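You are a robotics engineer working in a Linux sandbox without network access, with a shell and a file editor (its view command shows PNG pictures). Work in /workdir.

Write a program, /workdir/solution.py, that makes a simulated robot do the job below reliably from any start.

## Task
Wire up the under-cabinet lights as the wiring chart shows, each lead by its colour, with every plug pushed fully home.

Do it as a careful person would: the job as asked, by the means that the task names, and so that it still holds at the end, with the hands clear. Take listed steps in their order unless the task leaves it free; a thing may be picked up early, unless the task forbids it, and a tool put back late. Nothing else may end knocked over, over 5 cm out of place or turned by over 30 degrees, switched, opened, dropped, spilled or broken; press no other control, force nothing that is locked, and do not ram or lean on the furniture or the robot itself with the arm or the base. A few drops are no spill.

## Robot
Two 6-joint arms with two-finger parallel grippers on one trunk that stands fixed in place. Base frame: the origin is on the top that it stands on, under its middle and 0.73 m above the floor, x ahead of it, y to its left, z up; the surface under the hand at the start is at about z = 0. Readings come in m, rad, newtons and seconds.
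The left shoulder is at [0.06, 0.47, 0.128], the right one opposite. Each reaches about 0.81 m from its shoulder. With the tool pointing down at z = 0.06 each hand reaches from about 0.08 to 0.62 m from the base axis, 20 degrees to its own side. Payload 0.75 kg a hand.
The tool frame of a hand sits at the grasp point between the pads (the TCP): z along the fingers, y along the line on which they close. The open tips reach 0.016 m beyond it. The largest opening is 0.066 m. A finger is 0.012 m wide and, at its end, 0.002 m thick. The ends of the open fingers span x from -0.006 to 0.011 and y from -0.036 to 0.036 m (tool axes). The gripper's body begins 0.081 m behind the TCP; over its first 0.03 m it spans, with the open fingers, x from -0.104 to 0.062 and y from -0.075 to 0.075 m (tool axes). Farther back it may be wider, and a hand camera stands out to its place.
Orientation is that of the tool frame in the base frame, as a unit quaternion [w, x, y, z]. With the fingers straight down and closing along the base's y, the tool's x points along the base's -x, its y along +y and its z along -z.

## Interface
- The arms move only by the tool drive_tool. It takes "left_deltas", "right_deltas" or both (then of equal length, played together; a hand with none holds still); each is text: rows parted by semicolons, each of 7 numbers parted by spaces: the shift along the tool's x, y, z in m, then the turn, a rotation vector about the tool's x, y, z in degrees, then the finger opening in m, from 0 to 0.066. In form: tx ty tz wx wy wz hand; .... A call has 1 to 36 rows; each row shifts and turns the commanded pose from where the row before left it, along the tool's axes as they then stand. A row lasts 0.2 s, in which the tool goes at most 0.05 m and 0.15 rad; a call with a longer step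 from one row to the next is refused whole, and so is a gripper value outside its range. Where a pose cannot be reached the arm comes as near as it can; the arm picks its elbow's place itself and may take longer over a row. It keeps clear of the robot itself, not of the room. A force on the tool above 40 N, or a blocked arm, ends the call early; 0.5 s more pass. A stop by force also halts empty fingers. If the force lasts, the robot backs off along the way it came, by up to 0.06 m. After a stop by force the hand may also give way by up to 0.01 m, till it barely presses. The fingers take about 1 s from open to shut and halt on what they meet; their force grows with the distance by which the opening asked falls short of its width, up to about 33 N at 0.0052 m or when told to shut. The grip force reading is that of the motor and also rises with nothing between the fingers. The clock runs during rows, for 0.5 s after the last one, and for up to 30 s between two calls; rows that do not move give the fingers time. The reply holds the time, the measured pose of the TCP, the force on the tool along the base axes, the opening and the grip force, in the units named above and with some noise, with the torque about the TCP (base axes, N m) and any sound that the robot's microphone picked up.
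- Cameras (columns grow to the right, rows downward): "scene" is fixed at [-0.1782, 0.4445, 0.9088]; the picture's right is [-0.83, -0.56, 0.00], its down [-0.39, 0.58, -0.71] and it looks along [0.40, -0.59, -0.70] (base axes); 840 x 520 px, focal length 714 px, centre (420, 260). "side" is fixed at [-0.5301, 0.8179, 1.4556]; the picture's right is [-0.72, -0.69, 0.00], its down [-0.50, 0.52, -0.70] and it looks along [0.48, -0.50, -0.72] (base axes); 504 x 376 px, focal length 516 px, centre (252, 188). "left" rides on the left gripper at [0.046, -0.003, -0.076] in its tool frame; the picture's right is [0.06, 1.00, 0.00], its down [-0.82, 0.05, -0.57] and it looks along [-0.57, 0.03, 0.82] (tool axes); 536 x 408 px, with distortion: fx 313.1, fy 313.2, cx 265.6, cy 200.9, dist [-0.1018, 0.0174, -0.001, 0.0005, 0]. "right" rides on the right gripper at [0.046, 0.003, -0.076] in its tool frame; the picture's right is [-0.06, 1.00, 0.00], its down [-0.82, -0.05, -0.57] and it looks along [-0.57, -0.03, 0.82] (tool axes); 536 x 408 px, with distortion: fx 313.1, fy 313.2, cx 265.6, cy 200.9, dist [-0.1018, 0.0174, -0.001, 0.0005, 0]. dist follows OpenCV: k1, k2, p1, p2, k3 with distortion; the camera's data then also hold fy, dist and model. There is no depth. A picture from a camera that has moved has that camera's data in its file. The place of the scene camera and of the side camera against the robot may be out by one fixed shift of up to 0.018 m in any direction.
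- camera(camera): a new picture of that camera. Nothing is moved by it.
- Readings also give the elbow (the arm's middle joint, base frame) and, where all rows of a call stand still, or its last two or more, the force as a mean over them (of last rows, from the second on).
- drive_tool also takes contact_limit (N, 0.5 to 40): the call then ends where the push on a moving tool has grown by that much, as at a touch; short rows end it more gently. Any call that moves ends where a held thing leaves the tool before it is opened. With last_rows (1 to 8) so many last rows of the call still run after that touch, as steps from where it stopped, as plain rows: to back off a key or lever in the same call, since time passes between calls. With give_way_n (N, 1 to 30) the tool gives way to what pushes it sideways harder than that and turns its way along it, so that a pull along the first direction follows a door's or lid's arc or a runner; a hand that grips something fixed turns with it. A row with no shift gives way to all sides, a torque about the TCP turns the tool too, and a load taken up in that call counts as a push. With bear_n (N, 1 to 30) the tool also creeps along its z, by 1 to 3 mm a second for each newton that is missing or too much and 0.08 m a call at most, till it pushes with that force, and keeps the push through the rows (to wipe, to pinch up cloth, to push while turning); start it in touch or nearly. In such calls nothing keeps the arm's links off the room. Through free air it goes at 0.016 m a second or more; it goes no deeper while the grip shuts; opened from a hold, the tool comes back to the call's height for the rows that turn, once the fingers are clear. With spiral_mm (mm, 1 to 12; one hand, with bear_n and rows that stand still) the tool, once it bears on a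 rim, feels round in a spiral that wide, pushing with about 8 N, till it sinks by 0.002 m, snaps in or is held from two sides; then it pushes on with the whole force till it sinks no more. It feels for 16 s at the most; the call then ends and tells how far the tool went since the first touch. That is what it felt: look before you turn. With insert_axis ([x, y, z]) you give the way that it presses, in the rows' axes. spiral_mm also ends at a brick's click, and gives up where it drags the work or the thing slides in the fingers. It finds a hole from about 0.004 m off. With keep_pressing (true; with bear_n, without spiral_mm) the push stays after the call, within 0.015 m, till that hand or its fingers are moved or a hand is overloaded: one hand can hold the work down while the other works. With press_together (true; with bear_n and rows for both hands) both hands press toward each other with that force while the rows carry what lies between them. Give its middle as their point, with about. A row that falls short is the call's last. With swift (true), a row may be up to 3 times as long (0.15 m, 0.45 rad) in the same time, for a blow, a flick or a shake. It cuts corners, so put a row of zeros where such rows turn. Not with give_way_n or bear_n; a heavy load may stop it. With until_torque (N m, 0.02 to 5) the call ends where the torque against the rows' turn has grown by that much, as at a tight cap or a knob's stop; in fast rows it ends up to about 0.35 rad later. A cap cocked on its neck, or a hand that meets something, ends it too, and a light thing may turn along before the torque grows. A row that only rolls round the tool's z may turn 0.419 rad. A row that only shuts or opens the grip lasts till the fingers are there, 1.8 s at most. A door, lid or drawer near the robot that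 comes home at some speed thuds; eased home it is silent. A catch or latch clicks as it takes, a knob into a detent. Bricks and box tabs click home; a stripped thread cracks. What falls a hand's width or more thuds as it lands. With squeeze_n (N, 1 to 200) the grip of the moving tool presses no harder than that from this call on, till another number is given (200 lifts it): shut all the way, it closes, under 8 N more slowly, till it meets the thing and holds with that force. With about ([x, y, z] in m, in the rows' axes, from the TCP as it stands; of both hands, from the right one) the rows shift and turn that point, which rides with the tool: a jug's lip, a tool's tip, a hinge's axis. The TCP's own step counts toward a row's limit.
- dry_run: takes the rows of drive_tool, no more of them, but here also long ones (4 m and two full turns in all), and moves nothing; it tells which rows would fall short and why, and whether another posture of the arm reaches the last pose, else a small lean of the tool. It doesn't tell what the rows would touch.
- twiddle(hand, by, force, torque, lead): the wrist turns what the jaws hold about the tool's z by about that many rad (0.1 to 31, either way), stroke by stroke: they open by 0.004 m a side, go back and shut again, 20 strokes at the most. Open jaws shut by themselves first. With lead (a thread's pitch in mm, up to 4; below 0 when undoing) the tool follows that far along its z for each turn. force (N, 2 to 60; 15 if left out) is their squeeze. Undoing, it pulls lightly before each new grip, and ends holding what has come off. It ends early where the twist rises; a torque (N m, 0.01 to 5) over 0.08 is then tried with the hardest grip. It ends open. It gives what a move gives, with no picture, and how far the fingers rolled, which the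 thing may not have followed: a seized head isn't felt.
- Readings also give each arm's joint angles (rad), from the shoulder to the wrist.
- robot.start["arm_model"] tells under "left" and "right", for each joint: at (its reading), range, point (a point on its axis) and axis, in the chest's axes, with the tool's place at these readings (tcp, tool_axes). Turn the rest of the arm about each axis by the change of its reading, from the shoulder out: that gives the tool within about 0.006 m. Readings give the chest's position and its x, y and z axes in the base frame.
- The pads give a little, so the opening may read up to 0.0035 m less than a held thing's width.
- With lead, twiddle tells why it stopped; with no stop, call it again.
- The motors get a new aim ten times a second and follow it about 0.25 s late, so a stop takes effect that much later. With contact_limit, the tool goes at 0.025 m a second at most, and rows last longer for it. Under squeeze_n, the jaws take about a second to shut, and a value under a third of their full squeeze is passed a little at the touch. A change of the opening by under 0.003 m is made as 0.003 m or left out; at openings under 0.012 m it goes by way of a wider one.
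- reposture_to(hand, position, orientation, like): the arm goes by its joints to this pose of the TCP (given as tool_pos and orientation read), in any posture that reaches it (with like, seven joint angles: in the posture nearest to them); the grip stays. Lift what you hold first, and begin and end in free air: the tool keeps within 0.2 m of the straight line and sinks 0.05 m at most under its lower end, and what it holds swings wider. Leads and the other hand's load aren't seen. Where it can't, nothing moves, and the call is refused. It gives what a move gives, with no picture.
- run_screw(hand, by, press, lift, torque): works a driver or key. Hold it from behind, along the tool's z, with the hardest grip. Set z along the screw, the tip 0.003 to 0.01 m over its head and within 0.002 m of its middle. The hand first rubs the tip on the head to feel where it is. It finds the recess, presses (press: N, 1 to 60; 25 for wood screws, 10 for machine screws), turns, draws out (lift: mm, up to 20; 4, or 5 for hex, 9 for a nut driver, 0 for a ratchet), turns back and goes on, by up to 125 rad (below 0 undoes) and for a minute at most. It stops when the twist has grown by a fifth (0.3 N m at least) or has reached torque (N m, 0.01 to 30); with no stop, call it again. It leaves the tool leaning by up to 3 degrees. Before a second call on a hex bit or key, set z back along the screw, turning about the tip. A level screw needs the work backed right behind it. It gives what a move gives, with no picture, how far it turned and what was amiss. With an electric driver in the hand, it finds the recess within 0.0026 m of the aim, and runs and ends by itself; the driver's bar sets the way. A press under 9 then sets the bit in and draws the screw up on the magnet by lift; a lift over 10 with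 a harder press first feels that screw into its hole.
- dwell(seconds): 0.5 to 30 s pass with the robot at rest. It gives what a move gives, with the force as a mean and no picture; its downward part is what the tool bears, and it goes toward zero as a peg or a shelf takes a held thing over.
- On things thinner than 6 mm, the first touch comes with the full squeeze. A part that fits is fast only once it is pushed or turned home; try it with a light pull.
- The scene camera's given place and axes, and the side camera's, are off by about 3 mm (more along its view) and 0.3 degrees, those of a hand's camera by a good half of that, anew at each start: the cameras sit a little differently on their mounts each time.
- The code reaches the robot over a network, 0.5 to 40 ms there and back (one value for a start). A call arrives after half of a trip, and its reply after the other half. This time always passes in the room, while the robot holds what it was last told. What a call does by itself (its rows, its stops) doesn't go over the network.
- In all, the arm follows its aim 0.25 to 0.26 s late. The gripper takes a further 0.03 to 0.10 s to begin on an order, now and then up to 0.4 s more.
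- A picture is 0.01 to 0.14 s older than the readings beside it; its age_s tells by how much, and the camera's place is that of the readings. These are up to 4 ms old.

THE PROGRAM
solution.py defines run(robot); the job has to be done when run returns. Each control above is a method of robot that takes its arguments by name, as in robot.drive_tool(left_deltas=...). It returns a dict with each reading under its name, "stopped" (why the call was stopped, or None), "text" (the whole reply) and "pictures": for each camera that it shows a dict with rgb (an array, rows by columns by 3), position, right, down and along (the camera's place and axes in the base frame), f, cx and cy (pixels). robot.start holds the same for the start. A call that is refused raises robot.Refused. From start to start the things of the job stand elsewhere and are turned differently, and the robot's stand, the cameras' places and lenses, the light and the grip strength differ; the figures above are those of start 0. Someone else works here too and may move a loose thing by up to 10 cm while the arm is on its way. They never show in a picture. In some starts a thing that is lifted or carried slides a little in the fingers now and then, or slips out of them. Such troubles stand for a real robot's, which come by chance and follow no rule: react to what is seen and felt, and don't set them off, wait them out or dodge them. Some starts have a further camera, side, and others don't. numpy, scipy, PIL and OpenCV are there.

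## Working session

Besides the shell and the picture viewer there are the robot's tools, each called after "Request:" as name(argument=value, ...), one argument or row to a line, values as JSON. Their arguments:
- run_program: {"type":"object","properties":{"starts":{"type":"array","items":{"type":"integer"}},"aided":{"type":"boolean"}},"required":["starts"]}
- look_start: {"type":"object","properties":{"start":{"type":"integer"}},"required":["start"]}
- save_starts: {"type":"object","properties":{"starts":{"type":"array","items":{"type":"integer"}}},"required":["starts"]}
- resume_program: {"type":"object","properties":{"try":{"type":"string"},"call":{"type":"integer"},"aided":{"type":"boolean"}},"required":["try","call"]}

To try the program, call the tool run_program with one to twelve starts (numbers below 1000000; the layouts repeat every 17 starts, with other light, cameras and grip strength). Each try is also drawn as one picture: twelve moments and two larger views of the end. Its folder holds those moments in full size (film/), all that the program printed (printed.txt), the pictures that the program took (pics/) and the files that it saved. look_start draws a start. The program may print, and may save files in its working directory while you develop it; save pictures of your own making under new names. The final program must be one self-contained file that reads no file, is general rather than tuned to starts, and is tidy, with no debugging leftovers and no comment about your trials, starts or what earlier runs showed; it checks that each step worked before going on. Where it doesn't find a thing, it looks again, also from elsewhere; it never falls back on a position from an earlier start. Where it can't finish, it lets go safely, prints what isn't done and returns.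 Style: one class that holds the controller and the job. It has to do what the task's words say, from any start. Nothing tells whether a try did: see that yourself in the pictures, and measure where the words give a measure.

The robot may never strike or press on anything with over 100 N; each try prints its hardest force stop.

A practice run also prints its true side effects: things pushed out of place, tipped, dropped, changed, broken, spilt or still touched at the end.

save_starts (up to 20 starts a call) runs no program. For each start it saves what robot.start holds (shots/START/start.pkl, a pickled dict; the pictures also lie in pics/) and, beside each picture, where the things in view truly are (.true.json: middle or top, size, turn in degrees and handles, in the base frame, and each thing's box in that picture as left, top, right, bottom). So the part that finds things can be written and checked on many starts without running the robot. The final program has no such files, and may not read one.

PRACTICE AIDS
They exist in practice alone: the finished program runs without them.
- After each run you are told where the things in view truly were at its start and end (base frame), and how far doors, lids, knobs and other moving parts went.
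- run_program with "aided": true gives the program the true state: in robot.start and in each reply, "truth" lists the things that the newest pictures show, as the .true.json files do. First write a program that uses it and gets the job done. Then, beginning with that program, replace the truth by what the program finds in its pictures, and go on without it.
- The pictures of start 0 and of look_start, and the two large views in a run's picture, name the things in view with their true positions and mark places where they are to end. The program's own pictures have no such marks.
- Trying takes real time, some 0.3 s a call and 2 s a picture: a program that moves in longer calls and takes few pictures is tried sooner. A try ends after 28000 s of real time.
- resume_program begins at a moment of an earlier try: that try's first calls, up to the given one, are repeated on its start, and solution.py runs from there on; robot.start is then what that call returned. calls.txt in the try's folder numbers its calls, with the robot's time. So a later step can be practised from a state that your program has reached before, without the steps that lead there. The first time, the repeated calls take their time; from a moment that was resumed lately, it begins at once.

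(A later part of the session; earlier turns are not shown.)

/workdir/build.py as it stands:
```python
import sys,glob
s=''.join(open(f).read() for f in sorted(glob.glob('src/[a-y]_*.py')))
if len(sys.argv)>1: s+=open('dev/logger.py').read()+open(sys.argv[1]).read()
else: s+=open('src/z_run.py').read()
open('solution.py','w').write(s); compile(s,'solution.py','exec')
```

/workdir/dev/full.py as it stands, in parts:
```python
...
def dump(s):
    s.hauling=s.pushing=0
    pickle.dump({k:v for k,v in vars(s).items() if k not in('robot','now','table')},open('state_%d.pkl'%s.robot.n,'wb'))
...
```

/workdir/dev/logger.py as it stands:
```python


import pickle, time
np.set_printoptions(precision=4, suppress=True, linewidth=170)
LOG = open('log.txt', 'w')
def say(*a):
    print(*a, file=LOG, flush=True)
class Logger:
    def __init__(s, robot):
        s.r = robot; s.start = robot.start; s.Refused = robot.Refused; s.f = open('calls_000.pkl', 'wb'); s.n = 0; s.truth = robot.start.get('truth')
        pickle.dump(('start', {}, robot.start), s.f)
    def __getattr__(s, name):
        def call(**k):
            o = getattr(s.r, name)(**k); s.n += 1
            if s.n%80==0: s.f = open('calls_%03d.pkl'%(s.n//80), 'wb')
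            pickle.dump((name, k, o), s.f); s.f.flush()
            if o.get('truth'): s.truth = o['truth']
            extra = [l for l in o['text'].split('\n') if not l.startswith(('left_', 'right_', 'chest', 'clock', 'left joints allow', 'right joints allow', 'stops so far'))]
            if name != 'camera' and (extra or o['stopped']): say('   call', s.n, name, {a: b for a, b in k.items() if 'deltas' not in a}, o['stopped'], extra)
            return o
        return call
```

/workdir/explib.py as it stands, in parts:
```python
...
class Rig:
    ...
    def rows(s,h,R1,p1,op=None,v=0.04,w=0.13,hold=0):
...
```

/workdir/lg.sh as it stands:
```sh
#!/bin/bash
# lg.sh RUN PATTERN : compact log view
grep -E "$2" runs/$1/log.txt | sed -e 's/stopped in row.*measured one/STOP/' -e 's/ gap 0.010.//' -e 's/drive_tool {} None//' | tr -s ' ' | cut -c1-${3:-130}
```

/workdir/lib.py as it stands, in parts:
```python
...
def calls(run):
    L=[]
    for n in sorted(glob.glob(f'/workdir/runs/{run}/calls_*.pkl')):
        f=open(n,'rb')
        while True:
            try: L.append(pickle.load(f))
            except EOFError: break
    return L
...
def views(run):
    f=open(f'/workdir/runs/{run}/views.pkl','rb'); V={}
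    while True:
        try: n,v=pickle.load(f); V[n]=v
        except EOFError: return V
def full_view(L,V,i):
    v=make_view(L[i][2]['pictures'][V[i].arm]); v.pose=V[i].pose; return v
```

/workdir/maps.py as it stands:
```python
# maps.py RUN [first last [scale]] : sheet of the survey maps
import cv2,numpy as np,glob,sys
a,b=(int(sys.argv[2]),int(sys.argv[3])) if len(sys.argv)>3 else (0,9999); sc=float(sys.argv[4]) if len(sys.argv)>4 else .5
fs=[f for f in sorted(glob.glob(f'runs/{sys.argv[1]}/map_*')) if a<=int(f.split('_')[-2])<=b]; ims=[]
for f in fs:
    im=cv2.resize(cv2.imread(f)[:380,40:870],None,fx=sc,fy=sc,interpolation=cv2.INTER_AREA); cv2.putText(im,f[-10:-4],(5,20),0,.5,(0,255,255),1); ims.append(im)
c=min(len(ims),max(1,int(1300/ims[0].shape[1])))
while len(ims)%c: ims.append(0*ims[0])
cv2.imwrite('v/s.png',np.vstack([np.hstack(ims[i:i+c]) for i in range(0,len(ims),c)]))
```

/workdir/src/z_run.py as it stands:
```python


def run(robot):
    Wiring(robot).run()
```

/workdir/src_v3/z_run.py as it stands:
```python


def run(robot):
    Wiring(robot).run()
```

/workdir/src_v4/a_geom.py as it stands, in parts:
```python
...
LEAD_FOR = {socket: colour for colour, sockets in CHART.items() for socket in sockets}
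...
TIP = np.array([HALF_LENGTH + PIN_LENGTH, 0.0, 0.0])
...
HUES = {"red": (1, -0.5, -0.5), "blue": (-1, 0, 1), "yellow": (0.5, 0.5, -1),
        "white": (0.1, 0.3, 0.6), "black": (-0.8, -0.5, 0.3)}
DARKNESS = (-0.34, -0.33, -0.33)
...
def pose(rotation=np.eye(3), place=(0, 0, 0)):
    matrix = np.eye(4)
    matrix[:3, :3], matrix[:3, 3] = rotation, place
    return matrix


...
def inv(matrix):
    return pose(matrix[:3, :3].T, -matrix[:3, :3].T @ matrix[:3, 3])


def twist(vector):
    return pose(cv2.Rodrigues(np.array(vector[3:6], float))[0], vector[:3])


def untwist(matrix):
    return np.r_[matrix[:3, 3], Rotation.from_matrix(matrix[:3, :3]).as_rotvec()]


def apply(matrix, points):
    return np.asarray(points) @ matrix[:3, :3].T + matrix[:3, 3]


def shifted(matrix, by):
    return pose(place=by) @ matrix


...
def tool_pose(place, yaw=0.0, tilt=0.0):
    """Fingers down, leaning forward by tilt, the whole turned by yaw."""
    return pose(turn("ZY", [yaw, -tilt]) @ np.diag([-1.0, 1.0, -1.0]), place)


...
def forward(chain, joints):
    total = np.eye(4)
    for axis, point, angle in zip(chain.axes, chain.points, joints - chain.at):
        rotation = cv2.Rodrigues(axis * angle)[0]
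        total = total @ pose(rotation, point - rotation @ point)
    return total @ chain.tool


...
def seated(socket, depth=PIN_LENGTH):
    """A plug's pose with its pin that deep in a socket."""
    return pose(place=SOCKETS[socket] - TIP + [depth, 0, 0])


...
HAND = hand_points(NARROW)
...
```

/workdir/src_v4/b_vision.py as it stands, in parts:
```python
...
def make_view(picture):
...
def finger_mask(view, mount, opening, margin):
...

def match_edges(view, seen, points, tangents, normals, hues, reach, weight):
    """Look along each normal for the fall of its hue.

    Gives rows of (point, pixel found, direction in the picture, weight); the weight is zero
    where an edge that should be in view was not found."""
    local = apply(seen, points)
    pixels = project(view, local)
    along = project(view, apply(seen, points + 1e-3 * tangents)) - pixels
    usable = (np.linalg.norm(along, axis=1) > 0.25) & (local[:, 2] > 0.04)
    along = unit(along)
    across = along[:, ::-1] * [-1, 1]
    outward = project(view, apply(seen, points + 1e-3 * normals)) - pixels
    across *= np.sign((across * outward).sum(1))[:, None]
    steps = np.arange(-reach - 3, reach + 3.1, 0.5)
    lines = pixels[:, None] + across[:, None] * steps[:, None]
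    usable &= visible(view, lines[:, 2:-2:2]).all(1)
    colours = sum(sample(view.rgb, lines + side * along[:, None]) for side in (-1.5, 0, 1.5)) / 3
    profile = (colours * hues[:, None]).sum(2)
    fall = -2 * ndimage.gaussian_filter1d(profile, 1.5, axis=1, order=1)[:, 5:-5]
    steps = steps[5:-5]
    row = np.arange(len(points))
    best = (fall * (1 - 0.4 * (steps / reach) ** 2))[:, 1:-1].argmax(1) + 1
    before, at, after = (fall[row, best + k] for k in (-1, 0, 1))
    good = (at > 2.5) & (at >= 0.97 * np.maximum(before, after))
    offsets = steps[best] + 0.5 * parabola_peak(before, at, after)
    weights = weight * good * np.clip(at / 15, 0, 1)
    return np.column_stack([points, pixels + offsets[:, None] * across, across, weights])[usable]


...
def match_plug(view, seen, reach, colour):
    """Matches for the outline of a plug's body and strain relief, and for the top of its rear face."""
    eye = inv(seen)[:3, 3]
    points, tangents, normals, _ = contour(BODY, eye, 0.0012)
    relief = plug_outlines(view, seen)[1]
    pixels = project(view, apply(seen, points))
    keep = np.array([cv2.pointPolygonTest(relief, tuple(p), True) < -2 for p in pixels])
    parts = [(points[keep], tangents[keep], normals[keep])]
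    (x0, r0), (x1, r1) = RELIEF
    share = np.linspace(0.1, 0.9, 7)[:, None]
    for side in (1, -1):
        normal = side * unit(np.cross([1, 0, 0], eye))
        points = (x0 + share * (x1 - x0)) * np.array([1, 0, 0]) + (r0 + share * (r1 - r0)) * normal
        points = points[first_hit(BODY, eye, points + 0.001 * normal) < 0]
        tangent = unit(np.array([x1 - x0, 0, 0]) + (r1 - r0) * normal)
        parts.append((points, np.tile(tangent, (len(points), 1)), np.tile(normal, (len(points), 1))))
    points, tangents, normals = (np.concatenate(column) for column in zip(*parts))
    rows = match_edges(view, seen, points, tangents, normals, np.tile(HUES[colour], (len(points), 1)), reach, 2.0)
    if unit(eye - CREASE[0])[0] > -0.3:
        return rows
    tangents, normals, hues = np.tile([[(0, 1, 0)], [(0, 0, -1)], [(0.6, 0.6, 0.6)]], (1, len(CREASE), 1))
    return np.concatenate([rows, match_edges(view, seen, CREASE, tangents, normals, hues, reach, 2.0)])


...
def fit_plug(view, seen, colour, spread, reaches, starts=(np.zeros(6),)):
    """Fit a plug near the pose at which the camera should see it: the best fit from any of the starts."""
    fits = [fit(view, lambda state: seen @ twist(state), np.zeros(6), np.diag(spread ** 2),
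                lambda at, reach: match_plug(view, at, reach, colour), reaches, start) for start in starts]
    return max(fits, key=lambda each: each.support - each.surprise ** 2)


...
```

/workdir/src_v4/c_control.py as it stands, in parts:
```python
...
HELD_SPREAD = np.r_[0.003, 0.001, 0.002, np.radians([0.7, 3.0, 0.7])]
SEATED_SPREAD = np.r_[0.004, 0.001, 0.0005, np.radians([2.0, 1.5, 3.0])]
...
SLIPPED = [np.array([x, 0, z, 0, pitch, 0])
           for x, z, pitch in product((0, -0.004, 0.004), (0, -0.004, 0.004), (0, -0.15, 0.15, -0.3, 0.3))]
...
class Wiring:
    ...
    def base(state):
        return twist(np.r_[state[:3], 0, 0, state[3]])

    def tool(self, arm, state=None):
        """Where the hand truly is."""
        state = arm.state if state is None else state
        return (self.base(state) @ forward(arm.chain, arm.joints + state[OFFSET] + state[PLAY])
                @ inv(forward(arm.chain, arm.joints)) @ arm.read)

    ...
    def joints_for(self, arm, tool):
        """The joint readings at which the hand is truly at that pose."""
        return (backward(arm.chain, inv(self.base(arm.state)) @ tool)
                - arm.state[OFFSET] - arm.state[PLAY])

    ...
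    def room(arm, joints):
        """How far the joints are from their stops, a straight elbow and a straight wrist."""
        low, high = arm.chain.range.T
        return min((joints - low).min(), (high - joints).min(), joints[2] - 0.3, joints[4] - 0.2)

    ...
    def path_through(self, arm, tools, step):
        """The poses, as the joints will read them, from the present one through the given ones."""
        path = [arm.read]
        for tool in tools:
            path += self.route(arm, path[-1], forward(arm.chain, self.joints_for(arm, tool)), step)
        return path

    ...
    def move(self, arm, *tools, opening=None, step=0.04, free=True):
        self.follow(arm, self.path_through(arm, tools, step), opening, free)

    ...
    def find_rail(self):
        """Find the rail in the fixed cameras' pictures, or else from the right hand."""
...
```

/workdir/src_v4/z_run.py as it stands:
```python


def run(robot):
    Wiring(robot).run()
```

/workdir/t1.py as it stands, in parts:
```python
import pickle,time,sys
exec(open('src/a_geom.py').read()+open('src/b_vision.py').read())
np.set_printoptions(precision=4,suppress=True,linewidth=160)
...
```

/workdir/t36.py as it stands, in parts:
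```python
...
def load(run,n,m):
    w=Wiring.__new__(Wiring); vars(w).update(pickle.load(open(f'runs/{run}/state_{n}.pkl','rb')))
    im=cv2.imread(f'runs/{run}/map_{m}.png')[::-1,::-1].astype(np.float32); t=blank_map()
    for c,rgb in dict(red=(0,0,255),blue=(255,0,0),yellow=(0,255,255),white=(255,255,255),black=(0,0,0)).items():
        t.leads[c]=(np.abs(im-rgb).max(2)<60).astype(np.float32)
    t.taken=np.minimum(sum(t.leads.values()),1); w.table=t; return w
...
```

View /workdir/v/s.png

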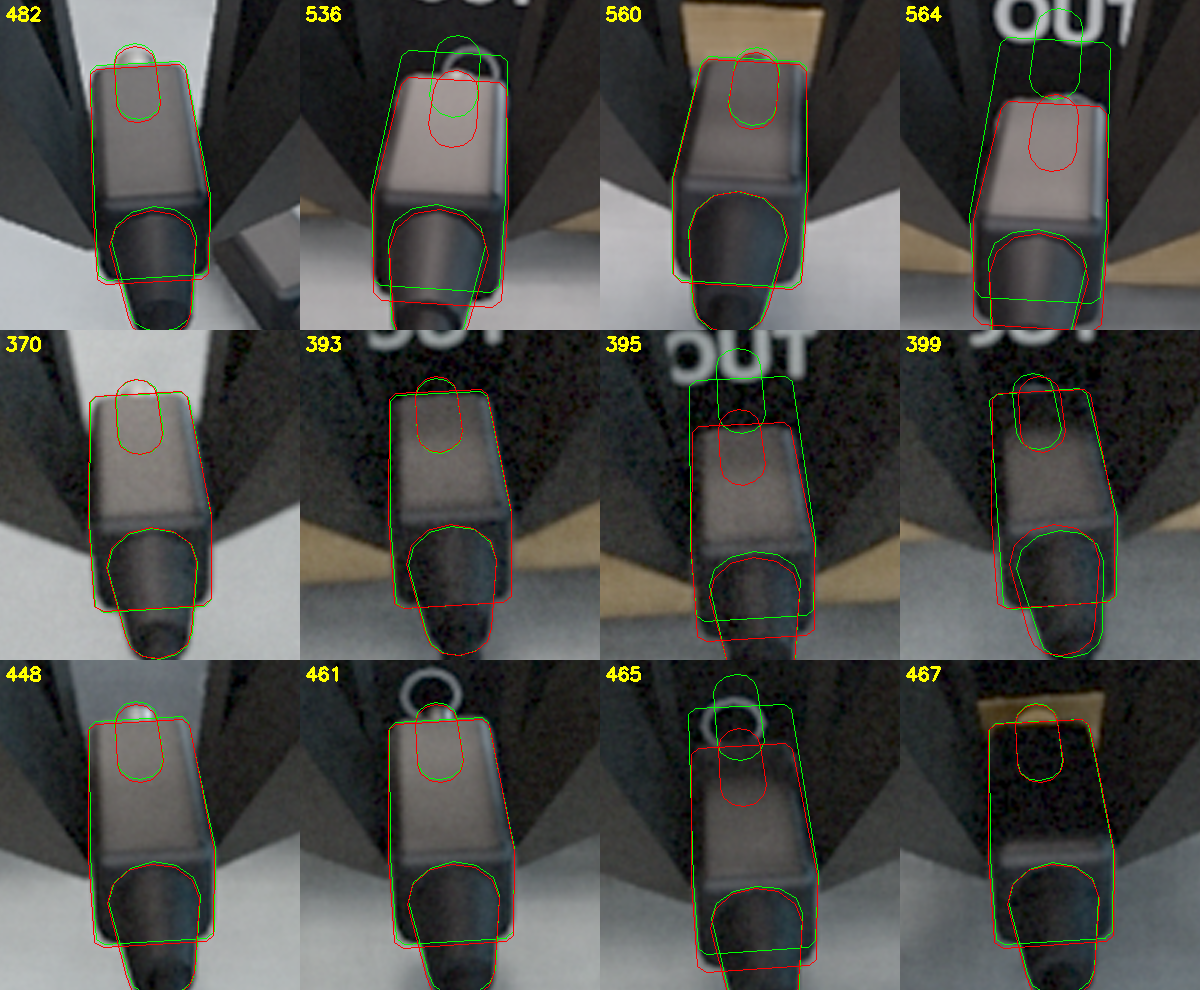

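```bash
cd /workdir && cat > t39.py <<'EOF'
from lib import *
# cache of held views (cropped out elsewhere) for offline tests
D=[]
for r in sorted(glob.glob('runs/010*')):
    n=r.split('/')[1]; L=calls(n); V=views(n); last=None
    for i,v in sorted(V.items()):
        if v.held:
            if not(last is not None and np.allclose(last,v.held.gripped)): D.append([])
            last=v.held.gripped
            p=L[i][2]['pictures'][v.arm]; D[-1].append((n,i,v,p))
        else: last=None
print(len(D),sum(map(len,D)))
pickle.dump([g for g in D if g[0][2].held.colour=='black'],open('/tmp/black.pkl','wb'))
pickle.dump([g for g in D if g[0][2].held.colour!='black'][::3],open('/tmp/other.pkl','wb'))
EOF
python3 t39.py
python3 - <<'EOF'
def sub(f,a,b,n=1):
    s=open(f).read(); assert s.count(a)>=1,(f,a); open(f,'w').write(s.replace(a,b,n))
sub('src/b_vision.py','def match_edges(view, seen, points, tangents, normals, hues, reach, weight):\n    """Look along each normal for the fall of its hue.','def match_edges(view, seen, points, tangents, normals, hues, reach, weight, either=False):\n    """Look along each normal for the fall of its hue, or for either a fall or a rise.')
sub('src/b_vision.py','''    best = (fall * (1''','''    fall = np.abs(fall) if either else fall
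    best = ((np.minimum(fall, CAP[0]) + 0.1 * fall if either else fall) * (1''')
sub('src/b_vision.py','''np.tile(HUES[colour], (len(points), 1)), reach, 2.0)''','''np.tile(HUES[colour], (len(points), 1)), reach, 2.0, colour == "black" and CAP[1])''')
sub('src/b_vision.py','def match_edges(','CAP = [8, True]\ndef match_edges(')
EOF
cat > t40.py <<'EOF'
from lib import *
G=pickle.load(open('/tmp/black.pkl','rb'))
def prep(e,mask=True):
    n,i,v,p=e; w=make_view(p)
    if mask: w.hidden=finger_mask(w,v.mount,v.gap,0)
    return w
def tiperr(P,ref): return (apply(inv(ref)@P,TIP)-TIP)*1e3
for name,hue,cap,mask in (('old',(-.8,-.5,.3),[8,False],1),('abs8',DARKNESS,[8,True],1),('abs5',DARKNESS,[5,True],1),('abs99',DARKNESS,[99,True],1),('abs8nomask',DARKNESS,[8,True],0)):
    HUES['black']=hue; CAP[:]=cap; E=[]; F=[]
    for g in G:
        ref=g[0][2].held.pose; gr=g[0][2].held.gripped
        for e in g[1:]:
            v=e[2]
            if v.sock in v.filled: continue
            w=prep(e,mask); r=fit_plug(w,inv(v.mount)@gr,'black',HELD_SPREAD,(8,5,3,2),[untwist(inv(gr)@ref)])
            E.append([*tiperr(gr@twist(r.state),ref),r.share,r.support])
        F.append(tiperr(gr,ref))
    E=np.array(E); z=np.abs(E[:,2])
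    print(name,len(E),'z med %.2f p90 %.2f max %.1f >1.5: %d'%(np.median(z),np.percentile(z,90),z.max(),(z>1.5).sum()),'share',np.percentile(E[:,3],[10,50,90]).round(2),'sup',np.percentile(E[:,4],[10,50,90]).round(),'bad:',E[z>1.5][:5,2:].round(2).tolist())
print('prior vs first look',np.array(F).std(0),np.abs(F).max(0))
EOF
python3 t40.py
```

```text
124 1064
old 295 z med 0.55 p90 2.36 max 5.8 >1.5: 70 share [0.68 0.82 0.97] sup [24. 42. 64.] bad: [[2.11, 0.89, 65.78], [-1.98, 0.73, 33.76], [3.78, 0.74, 30.89], [1.89, 0.67, 25.42], [1.83, 0.67, 23.23]]
abs8 295 z med 0.39 p90 1.36 max 2.7 >1.5: 24 share [0.71 0.87 0.97] sup [27. 44. 60.] bad: [[-1.76, 0.93, 40.94], [1.5, 0.72, 31.75], [1.99, 0.84, 37.52], [2.27, 0.8, 34.79], [1.98, 0.88, 38.1]]
abs5 295 z med 0.40 p90 1.35 max 3.1 >1.5: 24 share [0.71 0.86 0.97] sup [27. 44. 60.] bad: [[-1.57, 0.85, 36.82], [1.72, 0.8, 35.9], [1.82, 0.76, 34.83], [2.33, 0.76, 32.82], [2.14, 0.8, 39.49]]
abs99 295 z med 0.46 p90 1.75 max 4.4 >1.5: 38 share [0.8  0.93 1.  ] sup [31. 47. 63.] bad: [[2.48, 0.95, 69.09], [1.56, 0.94, 66.64], [-1.72, 0.93, 41.3], [1.53, 0.92, 39.76], [2.13, 0.88, 39.55]]
abs8nomask 295 z med 0.40 p90 1.42 max 5.4 >1.5: 27 share [0.45 0.56 0.65] sup [47. 63. 75.] bad: [[2.0, 0.51, 55.39], [-5.33, 0.38, 30.05], [1.67, 0.44, 43.44], [2.51, 0.48, 56.94], [-2.61, 0.66, 83.98]]
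prior vs first look [1.0999 0.1525 0.8604] [3.9365 0.5366 2.3341]
```

```bash
cd /workdir && cat > t41.py <<'EOF'
from lib import *
G=pickle.load(open('/tmp/black.pkl','rb'))
def prep(e):
    n,i,v,p=e; w=make_view(p); w.hidden=finger_mask(w,v.mount,v.gap,0); return w
def tiperr(P,ref): return (apply(inv(ref)@P,TIP)-TIP)*1e3
HUES['black']=DARKNESS; CAP[:]=[8,True]; E=[]; F=[]
for g in G:
    gr=g[0][2].held.gripped; r=fit_plug(prep(g[0]),inv(g[0][2].mount)@gr,'black',HELD_SPREAD,(8,5,3,2)); ref=gr@twist(r.state)
    F.append([*tiperr(gr,ref)[[0,2]],tiperr(g[0][2].held.pose,ref)[2],r.share,r.support])
    for e in g[1:]:
        v=e[2]
        if v.sock in v.filled: continue
        w=prep(e); r=fit_plug(w,inv(v.mount)@gr,'black',HELD_SPREAD,(5,3,2),[untwist(inv(gr)@ref)])
        s=fit_plug(w,inv(v.mount)@gr,'black',2*HELD_SPREAD,(8,5,3,2),SLIPPED) if e[1]%3==0 else r
        x=apply(v.tool@ref,TIP)[0]*1e3
        E.append([x,tiperr(gr@twist(r.state),ref)[2],r.share,r.support,tiperr(gr@twist(s.state),ref)[2],s.share,s.support,e[1]%3==0])
E=np.array(E); F=np.array(F); print('first looks: prior x,z; old z; share; sup\n',np.percentile(F,[0,10,50,90,100],axis=0).round(2))
for lo,hi in ((0,30),(30,40),(40,50),(50,60),(60,200)):
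    for a,b in ((0,.85),(.85,1.01)):
        m=(E[:,3]>=lo)&(E[:,3]<hi)&(E[:,2]>=a)&(E[:,2]<b)
        if m.any(): print(lo,a,m.sum(),'z mean %.2f sd %.2f max %.1f'%(E[m,1].mean(),E[m,1].std(),np.abs(E[m,1]).max()))
m=E[:,7]>0; S=E[m]; bad=np.abs(S[:,4])>1.5; print('wide',m.sum(),bad.sum()); print(S[bad][:,:7].round(2))
EOF
python3 t41.py
```

```text
first looks: prior x,z; old z; share; sup
 [[-3.75 -0.65 -2.25  0.67 27.37]
 [-0.8  -0.41 -0.74  0.78 37.2 ]
 [-0.36 -0.03  0.    0.96 51.27]
 [ 0.61  0.54  0.14  1.   63.45]
 [ 2.24  0.85  1.58  1.   76.12]]
0 0 81 z mean -0.17 sd 0.64 max 1.7
0 0.85 3 z mean 0.13 sd 0.68 max 0.8
30 0 30 z mean -0.27 sd 0.51 max 1.2
30 0.85 13 z mean -0.13 sd 0.46 max 1.2
40 0 10 z mean 0.11 sd 0.57 max 1.5
40 0.85 67 z mean -0.02 sd 0.64 max 1.7
50 0 3 z mean -0.25 sd 0.22 max 0.5
50 0.85 59 z mean 0.07 sd 0.41 max 1.0
60 0 7 z mean 0.29 sd 0.32 max 0.9
60 0.85 22 z mean 0.22 sd 0.40 max 1.4
wide 96 16
[[  4.32  -0.7    0.86  56.47   2.23   0.86  63.57]
 [  1.19   0.93   0.76  20.64   1.66   0.88  37.63]
 [-21.77   0.7    0.81  27.74   4.36   0.85  41.89]
 [ -4.06   0.23   0.93  42.72   5.79   0.93  52.75]
 [  2.86   0.05   0.86  33.34   3.85   1.    37.93]
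 [  5.44  -1.46   0.89  44.03  -1.57   0.93  45.97]
 [  2.48  -0.85   0.8   34.64   1.95   0.82  40.3 ]
 [  5.2   -0.07   0.91  68.36   2.23   0.91  73.07]
 [-22.79   0.04   0.93  47.77   4.92   1.    58.36]
 [ -5.81   0.07   0.93  43.48   5.46   0.9   50.17]
 [  2.79  -0.18   0.86  42.57   4.39   0.86  47.49]
 [  5.43   0.22   0.84  46.01   1.52   0.87  48.42]
 [-10.45  -0.2    0.71  29.35   2.11   0.8   38.99]
 [-11.79  -0.29   0.65  25.83   2.4    0.75  34.39]
 [ -3.99   0.17   0.7   27.92   1.94   0.87  39.79]
 [-12.15  -1.13   0.72  26.     2.75   0.71  38.59]]
```

```bash
cd /workdir && cat > t42.py <<'EOF'
from lib import *
import re
R={}
for r in sorted(glob.glob('runs/010*')):
    n=r.split('/')[1]; L=calls(n); V=views(n)
    for line in open(r+'/log.txt'):
        m=re.match(r'(\d+) DEPTH (\w+ \w+) (\S+) sh (\S+) sup (\S+) (\w+)',line)
        if not m: continue
        i=int(m[1]); so=m[2]; col=LEAD_FOR[so]
        if col!='black': R.setdefault((col,m[6]),[]).append([float(m[3]),float(m[4]),float(m[5])]); continue
        v=full_view(L,V,i); v.hidden=finger_mask(v,V[i].mount,V[i].gap,3)
        HUES['black']=DARKNESS
        f=fit_plug(v,inv(v.pose)@seated(so),col,SEATED_SPREAD,(6,4,2),[np.r_[s,np.zeros(5)] for s in (0,-.003,-.006)])
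        R.setdefault((so,m[6],'old'),[]).append([float(m[3]),float(m[4]),float(m[5])])
        R.setdefault((so,m[6],'new'),[]).append([10+f.state[0]*1e3,f.share,f.support])
        if m[6]=='SHORT':
            t=[x['middle'] for x in L[i][2]['truth'] if 'black plug' in str(x.get('name'))]
            print(n,i,m[3],'new %.1f %.2f %.0f'%tuple(R[so,m[6],'new'][-1]),max(t,key=lambda p:p[1]))
for k,x in sorted(R.items()):
    x=np.array(x); print(k,len(x),'depth',np.percentile(x[:,0],[0,10,50,90,100]).round(1),'share',np.percentile(x[:,1],[0,10,50]).round(2),'sup',np.percentile(x[:,2],[0,50]).round())
EOF
python3 t42.py
```

```text
Traceback (most recent call last):
  File "/workdir/t42.py", line 17, in <module>
    t=[x['middle'] for x in L[i][2]['truth'] if 'black plug' in str(x.get('name'))]
       ~^^^^^^^^^^
KeyError: 'middle'
```

```bash
cd /workdir && python3 - <<'EOF'
from lib import *
L=calls('010_start104'); print([x for x in L[486][2]['truth'] if 'black plug' in str(x)][:1])
EOF
```

```text
[{'name': 'black plug', 'centre': [0.439, 0.045, 0.025], 'size': [0.012, 0.012, 0.046], 'yaw': -90.0, 'tilt': 94, 'foot_top_z': [0.017, 0.032]}]
```

```bash
cd /workdir && sed -i "s/x\['middle'\]/x['centre']/" t42.py && python3 t42.py
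```

```text
010_start104 486 6.7 new 6.9 0.82 105 [0.439, 0.045, 0.025]
010_start104 496 7.5 new 7.1 0.61 79 [0.439, 0.045, 0.025]
010_start104 498 8.0 new 7.6 0.69 88 [0.439, 0.045, 0.025]
010_start104 500 7.9 new 7.4 0.64 77 [0.439, 0.045, 0.025]
010_start112 411 8.4 new 7.7 0.38 38 [0.438, 0.046, 0.026]
010_start112 421 8.1 new 7.9 0.43 41 [0.438, 0.046, 0.026]
010_start112 425 8.2 new 7.8 0.41 40 [0.438, 0.046, 0.026]
010_start112 427 8.4 new 7.7 0.42 43 [0.438, 0.046, 0.026]
010_start117 556 4.5 new 6.0 0.55 69 [0.437, 0.045, 0.025]
010_start117 566 5.4 new 4.7 0.66 76 [0.437, 0.045, 0.025]
010_start117 570 5.5 new 6.4 0.63 73 [0.437, 0.045, 0.025]
010_start117 572 5.4 new 4.5 0.56 70 [0.437, 0.045, 0.025]
('blue', 'home') 48 depth [ 8.4  9.4 10.  10.2 10.4] share [0.99 1.   1.  ] sup [145. 150.]
('dimmer in', 'home', 'new') 24 depth [ 9.3  9.7 10.1 11.1 12. ] share [0.51 0.55 0.68] sup [47. 66.]
('dimmer in', 'home', 'old') 24 depth [ 9.7  9.9 10.3 11.3 12. ] share [0.44 0.69 0.78] sup [41. 83.]
('red', 'home') 48 depth [ 8.5  9.5  9.9 10.3 10.5] share [1. 1. 1.] sup [146. 150.]
('supply out', 'SHORT', 'new') 12 depth [4.5 4.9 7.3 7.8 7.9] share [0.38 0.41 0.59] sup [38. 72.]
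('supply out', 'SHORT', 'old') 12 depth [4.5 5.4 7.7 8.4 8.4] share [0.46 0.48 0.58] sup [56. 78.]
('supply out', 'home', 'new') 24 depth [ 8.3  8.6  9.7 11.3 13. ] share [0.61 0.66 0.74] sup [62. 87.]
('supply out', 'home', 'old') 24 depth [ 8.7  9.1 10.1 11.8 12.3] share [0.35 0.38 0.46] sup [44. 61.]
('white', 'home') 48 depth [ 8.6  9.3  9.7 10.2 10.6] share [0.95 0.99 1.  ] sup [137. 147.]
('yellow', 'home') 48 depth [ 9.1  9.4  9.8 10.3 10.6] share [0.88 1.   1.  ] sup [131. 150.]
```

```bash
cd /workdir && cat > dev/e4.py <<'EOF'

def run(robot):
    r=robot; w=Wiring(r); w.find_rail(); arm=w.working; rng=np.random.default_rng(1); out=[]
    w.move(arm,tool_pose((-0.19,-0.05,0.15),0,0))
    sh=apply(w.base(arm.state),arm.chain.shoulder)
    while len(out)<260:
        az=rng.uniform(0,1.9); d=rng.uniform(.11,.2)
        goal=tool_pose((sh[0]+d*np.cos(az),sh[1]+d*np.sin(az),rng.choice([.016,.02,.06])),rng.uniform(-130,180),rng.uniform(-15,35))
        if w.room(arm,w.joints_for(arm,goal))<.05: continue
        far=shifted(goal,[.1*np.cos(az),.1*np.sin(az),0]); rows=[]; c=arm.command
        path=w.path_through(arm,[far],0.1)[1:]+[forward(arm.chain,w.joints_for(arm,goal))]
        if len(path)>36: continue
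        for t in path:
            st=untwist(inv(c)@t); c=t; rows.append(" ".join("%.6f" % v for v in (*st[:3], *np.degrees(st[3:]), .03)))
        out.append((inv(pose(place=sh*[1,1,0]))@goal,len(path),r.dry_run(right_deltas=';'.join(rows))['text']))
    pickle.dump(out,open('dry.pkl','wb'))
EOF
python3 build.py dev/e4.py
```

```text
(no output)
```

Request:
run_program(
  starts=[117],
  aided=true,
)

```text
start 117: the program ran to its end; ended at 17 s after 267 calls; force stops 0; side effects: none; picture: runs/012_start117/film.png
truly, at the start (base frame, m): black lead middle [0.318, -0.082, 0.003]; black plug middle [0.399, -0.08, 0.006], turned -108.0 degrees; black plug middle [0.384, -0.13, 0.006], turned -107.0 degrees; white lead middle [0.214, -0.01, 0.003]; white plug middle [0.281, 0.035, 0.006], turned -75.0 degrees; white plug middle [0.294, -0.015, 0.006], turned -75.0 degrees; red lead middle [0.321, -0.416, 0.003]; red plug middle [0.429, -0.441, 0.006], turned -119.0 degrees; red plug middle [0.408, -0.491, 0.006], turned -115.0 degrees; blue lead middle [0.325, -0.135, 0.003]; blue plug middle [0.428, -0.179, 0.006], turned -127.0 degrees; blue plug middle [0.397, -0.221, 0.006], turned -127.0 degrees; yellow lead middle [0.268, -0.399, 0.005]; yellow plug middle [0.353, -0.323, 0.006], turned -60.0 degrees; yellow plug middle [0.376, -0.373, 0.006], turned -63.0 degrees; hot water header middle [0.409, 0.527, 0.026], turned -90.0 degrees
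truly, at the end (base frame, m): black lead middle [0.318, -0.082, 0.003]; black plug middle [0.399, -0.08, 0.006], turned -108.0 degrees; black plug middle [0.384, -0.13, 0.006], turned -107.0 degrees; white lead middle [0.214, -0.01, 0.003]; white plug middle [0.281, 0.035, 0.006], turned -75.0 degrees; white plug middle [0.294, -0.015, 0.006], turned -75.0 degrees; red lead middle [0.321, -0.416, 0.003]; red plug middle [0.429, -0.441, 0.006], turned -119.0 degrees; red plug middle [0.408, -0.491, 0.006], turned -115.0 degrees; blue lead middle [0.325, -0.135, 0.003]; blue plug middle [0.428, -0.179, 0.006], turned -127.0 degrees; blue plug middle [0.397, -0.221, 0.006], turned -127.0 degrees; yellow lead middle [0.268, -0.399, 0.005]; yellow plug middle [0.353, -0.323, 0.006], turned -60.0 degrees; yellow plug middle [0.376, -0.373, 0.006], turned -63.0 degrees; hot water header middle [0.409, 0.527, 0.026], turned -90.0 degrees
```

```bash
cd /workdir && cat > t43.py <<'EOF'
from lib import *
import re,collections
O=pickle.load(open(glob.glob('runs/012*/dry.pkl')[0],'rb')); R=[]
print(collections.Counter(re.sub(r'[\d.]+','N',t)[:90] for _,_,t in O).most_common(6))
for T,n,t in O:
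    P=apply(T,HAND); rad=np.hypot(P[:,0],P[:,1]); box=np.abs(P[:,:2]).max(1)
    m=re.search(r'short by ([\d.]+)',t)
    R.append([ 'every' not in t, np.hypot(*T[:2,3]), rad.min(), box.min(), float(m[1]) if m else 0,T[2,3]])
R=np.array(R)
for k,name in ((1,'tcp'),(2,'radius'),(3,'box')):
    print(name,'bad',np.percentile(R[R[:,0]>0,k],[50,80,90,95,100]).round(3),'ok',np.percentile(R[R[:,0]==0,k],[0,5,20,50]).round(3))
print(R[(R[:,0]>0)&(R[:,2]>.09)].round(3))
EOF
python3 t43.py
```

```text
[("right hand would fall short: row N (row N: the arm would meet the robot's body; short by N", 149), ('every row is in reach', 111)]
tcp bad [0.137 0.164 0.172 0.183 0.196] ok [0.12  0.142 0.163 0.18 ]
radius bad [0.061 0.077 0.086 0.091 0.105] ok [0.041 0.054 0.087 0.106]
box bad [0.053 0.067 0.078 0.084 0.104] ok [0.033 0.044 0.07  0.09 ]
[[1.    0.184 0.093 0.071 0.006 0.016]
 [1.    0.191 0.09  0.084 0.003 0.016]
 [1.    0.14  0.09  0.079 0.024 0.016]
 [1.    0.176 0.094 0.069 0.007 0.02 ]
 [1.    0.192 0.105 0.104 0.003 0.016]
 [1.    0.166 0.09  0.086 0.017 0.02 ]
 [1.    0.188 0.102 0.076 0.008 0.016]
 [1.    0.169 0.093 0.09  0.005 0.02 ]
 [1.    0.19  0.091 0.089 0.01  0.02 ]
 [1.    0.172 0.093 0.092 0.005 0.02 ]
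 [1.    0.152 0.094 0.08  0.018 0.02 ]]
```

```bash
cd /workdir && python3 maps.py 010_start114 60 330 .5 && cp v/s.png v/a.png && python3 maps.py 009_start5 459 630 .5 && python3 -c "
import cv2,numpy as np
cv2.imwrite('v/s.png',np.vstack([cv2.imread('v/a.png'),cv2.imread('v/s.png')]))"; ./lg.sh 010_start114 "haul|CHOOSE|PLAN" 110 | awk '$1>=205 && $1<=232' | tail -9;  ./lg.sh 009_start5 "haul|CHOOSE|PLAN" 110 | awk '$1>=529 && $1<=550' | tail -6
```

```text
217 PLAN yellow (-102,-158,-39) right tilt 20 [-1.0 0.0 16.4] cost 2.1 crowd 1.8 44/1 47/2 40/0 50/2 38/0
219 PLAN yellow (-101,-158,-37) right tilt 20 [-1.0 0.0 16.4] cost 2.1 crowd 1.8 44/1 47/2 40/0 50/2 38/0
226 haul [-102.1 -159.7 71.4] lag [27.8 -21.5 -3.9 7.2 -5.1 1.8] F [ 12. -2.9 -14.8] gap 0.0111
227 haul [-97.9 -166.6 71.6] lag [3.3 -7.9 -5.8 -4.6 -9.3 1.5] F [ 3.7 1. -4.3]
228 haul [-92.2 -185.4 64.6] lag [-4.2 9.1 -10.8 -8.0 -15.6 -0.4] F [-5.7 -1.3 1.2]
229 haul [-81.3 -206.2 66.4] lag [-3.7 11.5 -12.9 -7.3 -14.4 -0.1] F [-6.1 0.5 0.6]
230 haul [-71.9 -220.7 67.1] lag [-18.4 9.7 -13.1 -21.8 -13.3 2.7] F [-4.3 5.5 -0.8]
231 haul [-62.5 -229.4 68.1] lag [-72.5 5.9 -10.9 -26.4 -11.8 -27.4] F [-5.4 15.7 -1.5] gap 0.0111
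232 haul [-79.1 -210.2 70.0] lag [3.3 -11.2 1.2 -7.4 -8.4 3.4] F [ 6. 0.3 -3.7]
545 haul [-100.3 196.1 77.6] lag [-4.5 -6.0 -5.3 4.4 6.1 14.3] F [-2.5 -5.3 -0.8] gap 0.0114
546 haul [-93.7 190.9 76.6] lag [-9.0 -7.6 -2.1 5.5 3.9 10.2] F [-1.6 -1.8 -2. ] gap 0.0117
547 haul [-87.4 186.9 76.8] lag [-15.5 -11.1 4.5 0.3 7.6 15.8] F [-1. -0.5 -1.9] gap 0.0117
548 haul [-83.3 183.5 78.2] lag [-26.6 -7.6 7.2 -7.1 16.4 28.1] F [ 0.4 3.2 -2.9] gap 0.0117
549 haul [-76.7 178.3 77.2] lag [-43.0 -7.0 4.5 -0.4 27.7 5.9] F [ 1.6 7.6 -4.2] gap 0.0117
550 haul [-90.4 184.6 74.0] lag [-19.0 -35.9 16.6 12.0 8.5 2.3] F [10.2 19.4 -4.9] gap 0.0114
```

View /workdir/v/s.png

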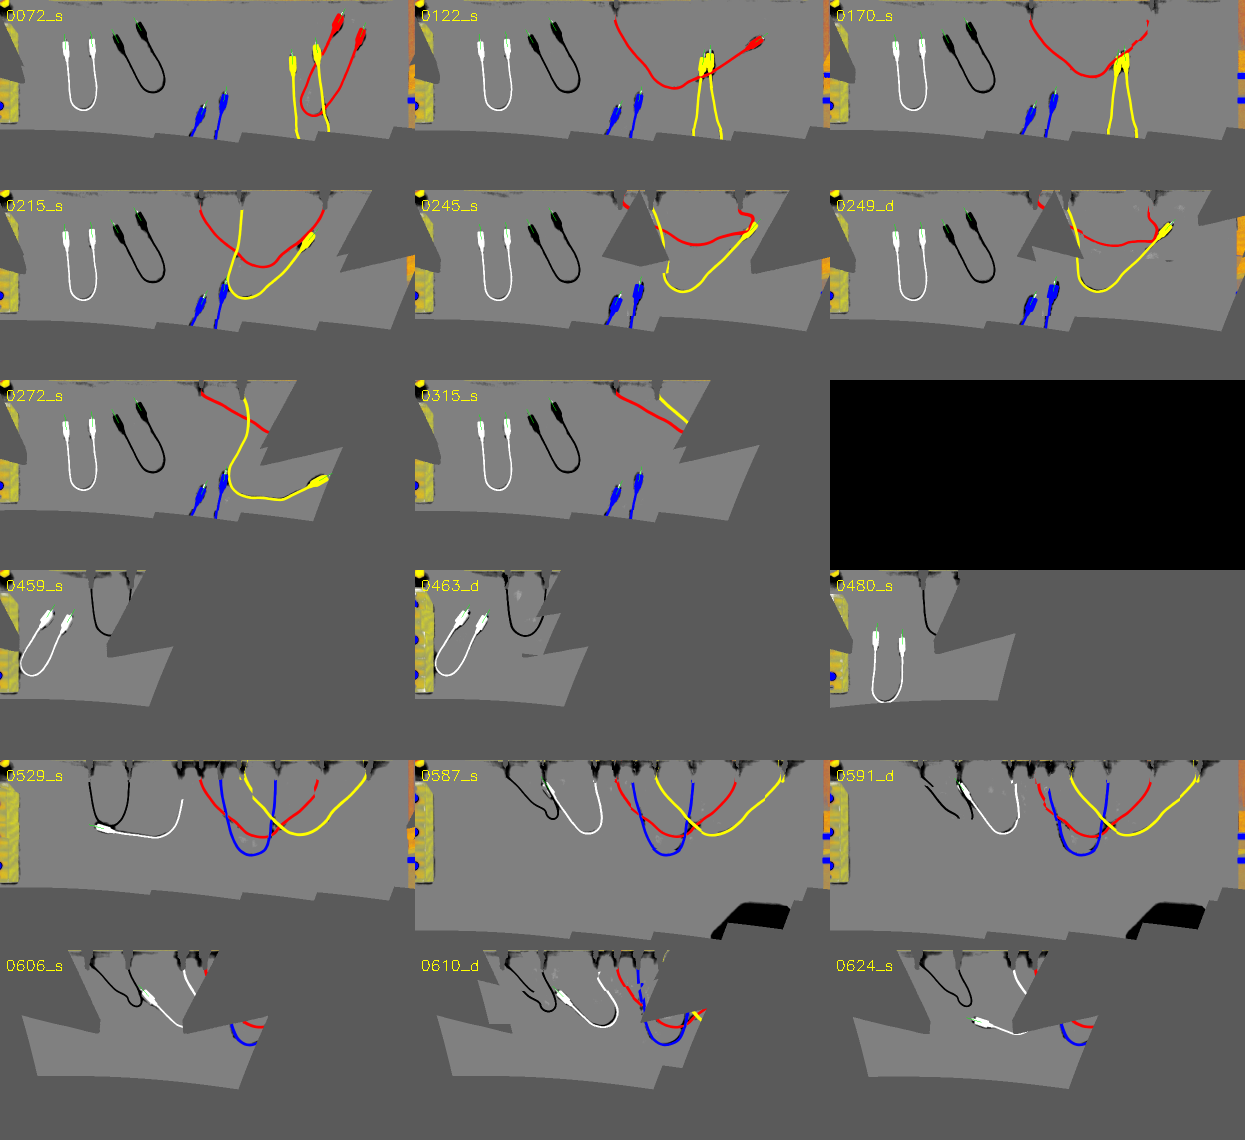

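```bash
cd /workdir && cat > t44.py <<'EOF'
from lib import *
import re
for r in sorted(glob.glob('runs/%s*'%sys.argv[1])):
    n=r.split('/')[1]; V=views(n); last=None; out=[]
    plans=[(int(m[1]),float(m[2])) for m in re.finditer(r'(\d+) PLAN.*crowd (\S+)',open(r+'/log.txt').read())]
    for i,v in sorted(V.items()):
        if v.held and not(last and np.allclose(last.gripped,v.held.gripped)):
            c=[c for k,c in plans if k<i][-1]; out.append('%.1f'%(v.gap*1e3)+('(c%.1f)'%c if c>.5 else ''))
        last=v.held
    print(n[-3:],' '.join(out))
EOF
python3 t44.py 010;  python3 t44.py 009
```

```text
102 10.9 10.9 10.9 10.9 10.9 10.9 10.9 10.9 10.9 10.9
103 10.9 10.9 10.9 10.9 10.9 10.9 10.9(c1.4) 10.9 10.9 10.9
104 10.9 10.9 10.9(c1.9) 10.9 10.9 10.9 10.9 10.9 10.9(c1.5) 10.9 10.9(c1.1)
106 10.9 10.9 10.9 10.9 10.9 10.9 10.9 10.9 10.9 10.9
109 10.9 10.9 10.9 10.9 10.9(c0.9) 10.9(c1.5) 10.9 10.9 10.9 10.9
111 10.8 10.8 10.8 10.8 10.8 10.8 10.8 10.8 10.8 10.8(c0.6)
112 10.8 10.8 10.8 10.8 10.8 10.8 10.8 10.9 10.8 10.8 10.8
113 10.9 10.9 10.9 10.9 10.9 10.9 10.9 10.9 10.9 10.9(c1.7)
114 10.8 10.8 10.8(c1.7) 11.1(c1.8) 10.8 10.8 10.8 10.8 10.8 10.8 10.8(c1.0)
115 10.8 10.8 10.8 10.8 10.8 10.8 10.8 10.8 10.8 10.8(c1.2)
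116 10.7 10.7 10.7 10.7 10.7(c1.7) 10.7 10.7 10.7 10.7 10.7(c1.1)
117 10.9 10.9 10.9(c1.0) 10.9 10.9 10.9(c1.7) 10.9 10.9 10.9(c1.1) 10.9 10.9
rt1 10.8 10.8 10.8(c2.1) 10.8 10.8 10.8 10.8 10.8(c1.4) 10.8 10.8 10.8
rt5 10.9 10.9 10.9 10.9 10.9(c1.8) 10.9 10.9 10.9 10.9 11.4(c1.9) 10.9
rt6 10.8 10.8 10.8 10.8 10.8 10.8 10.8 10.8(c0.7) 10.8 10.8
```

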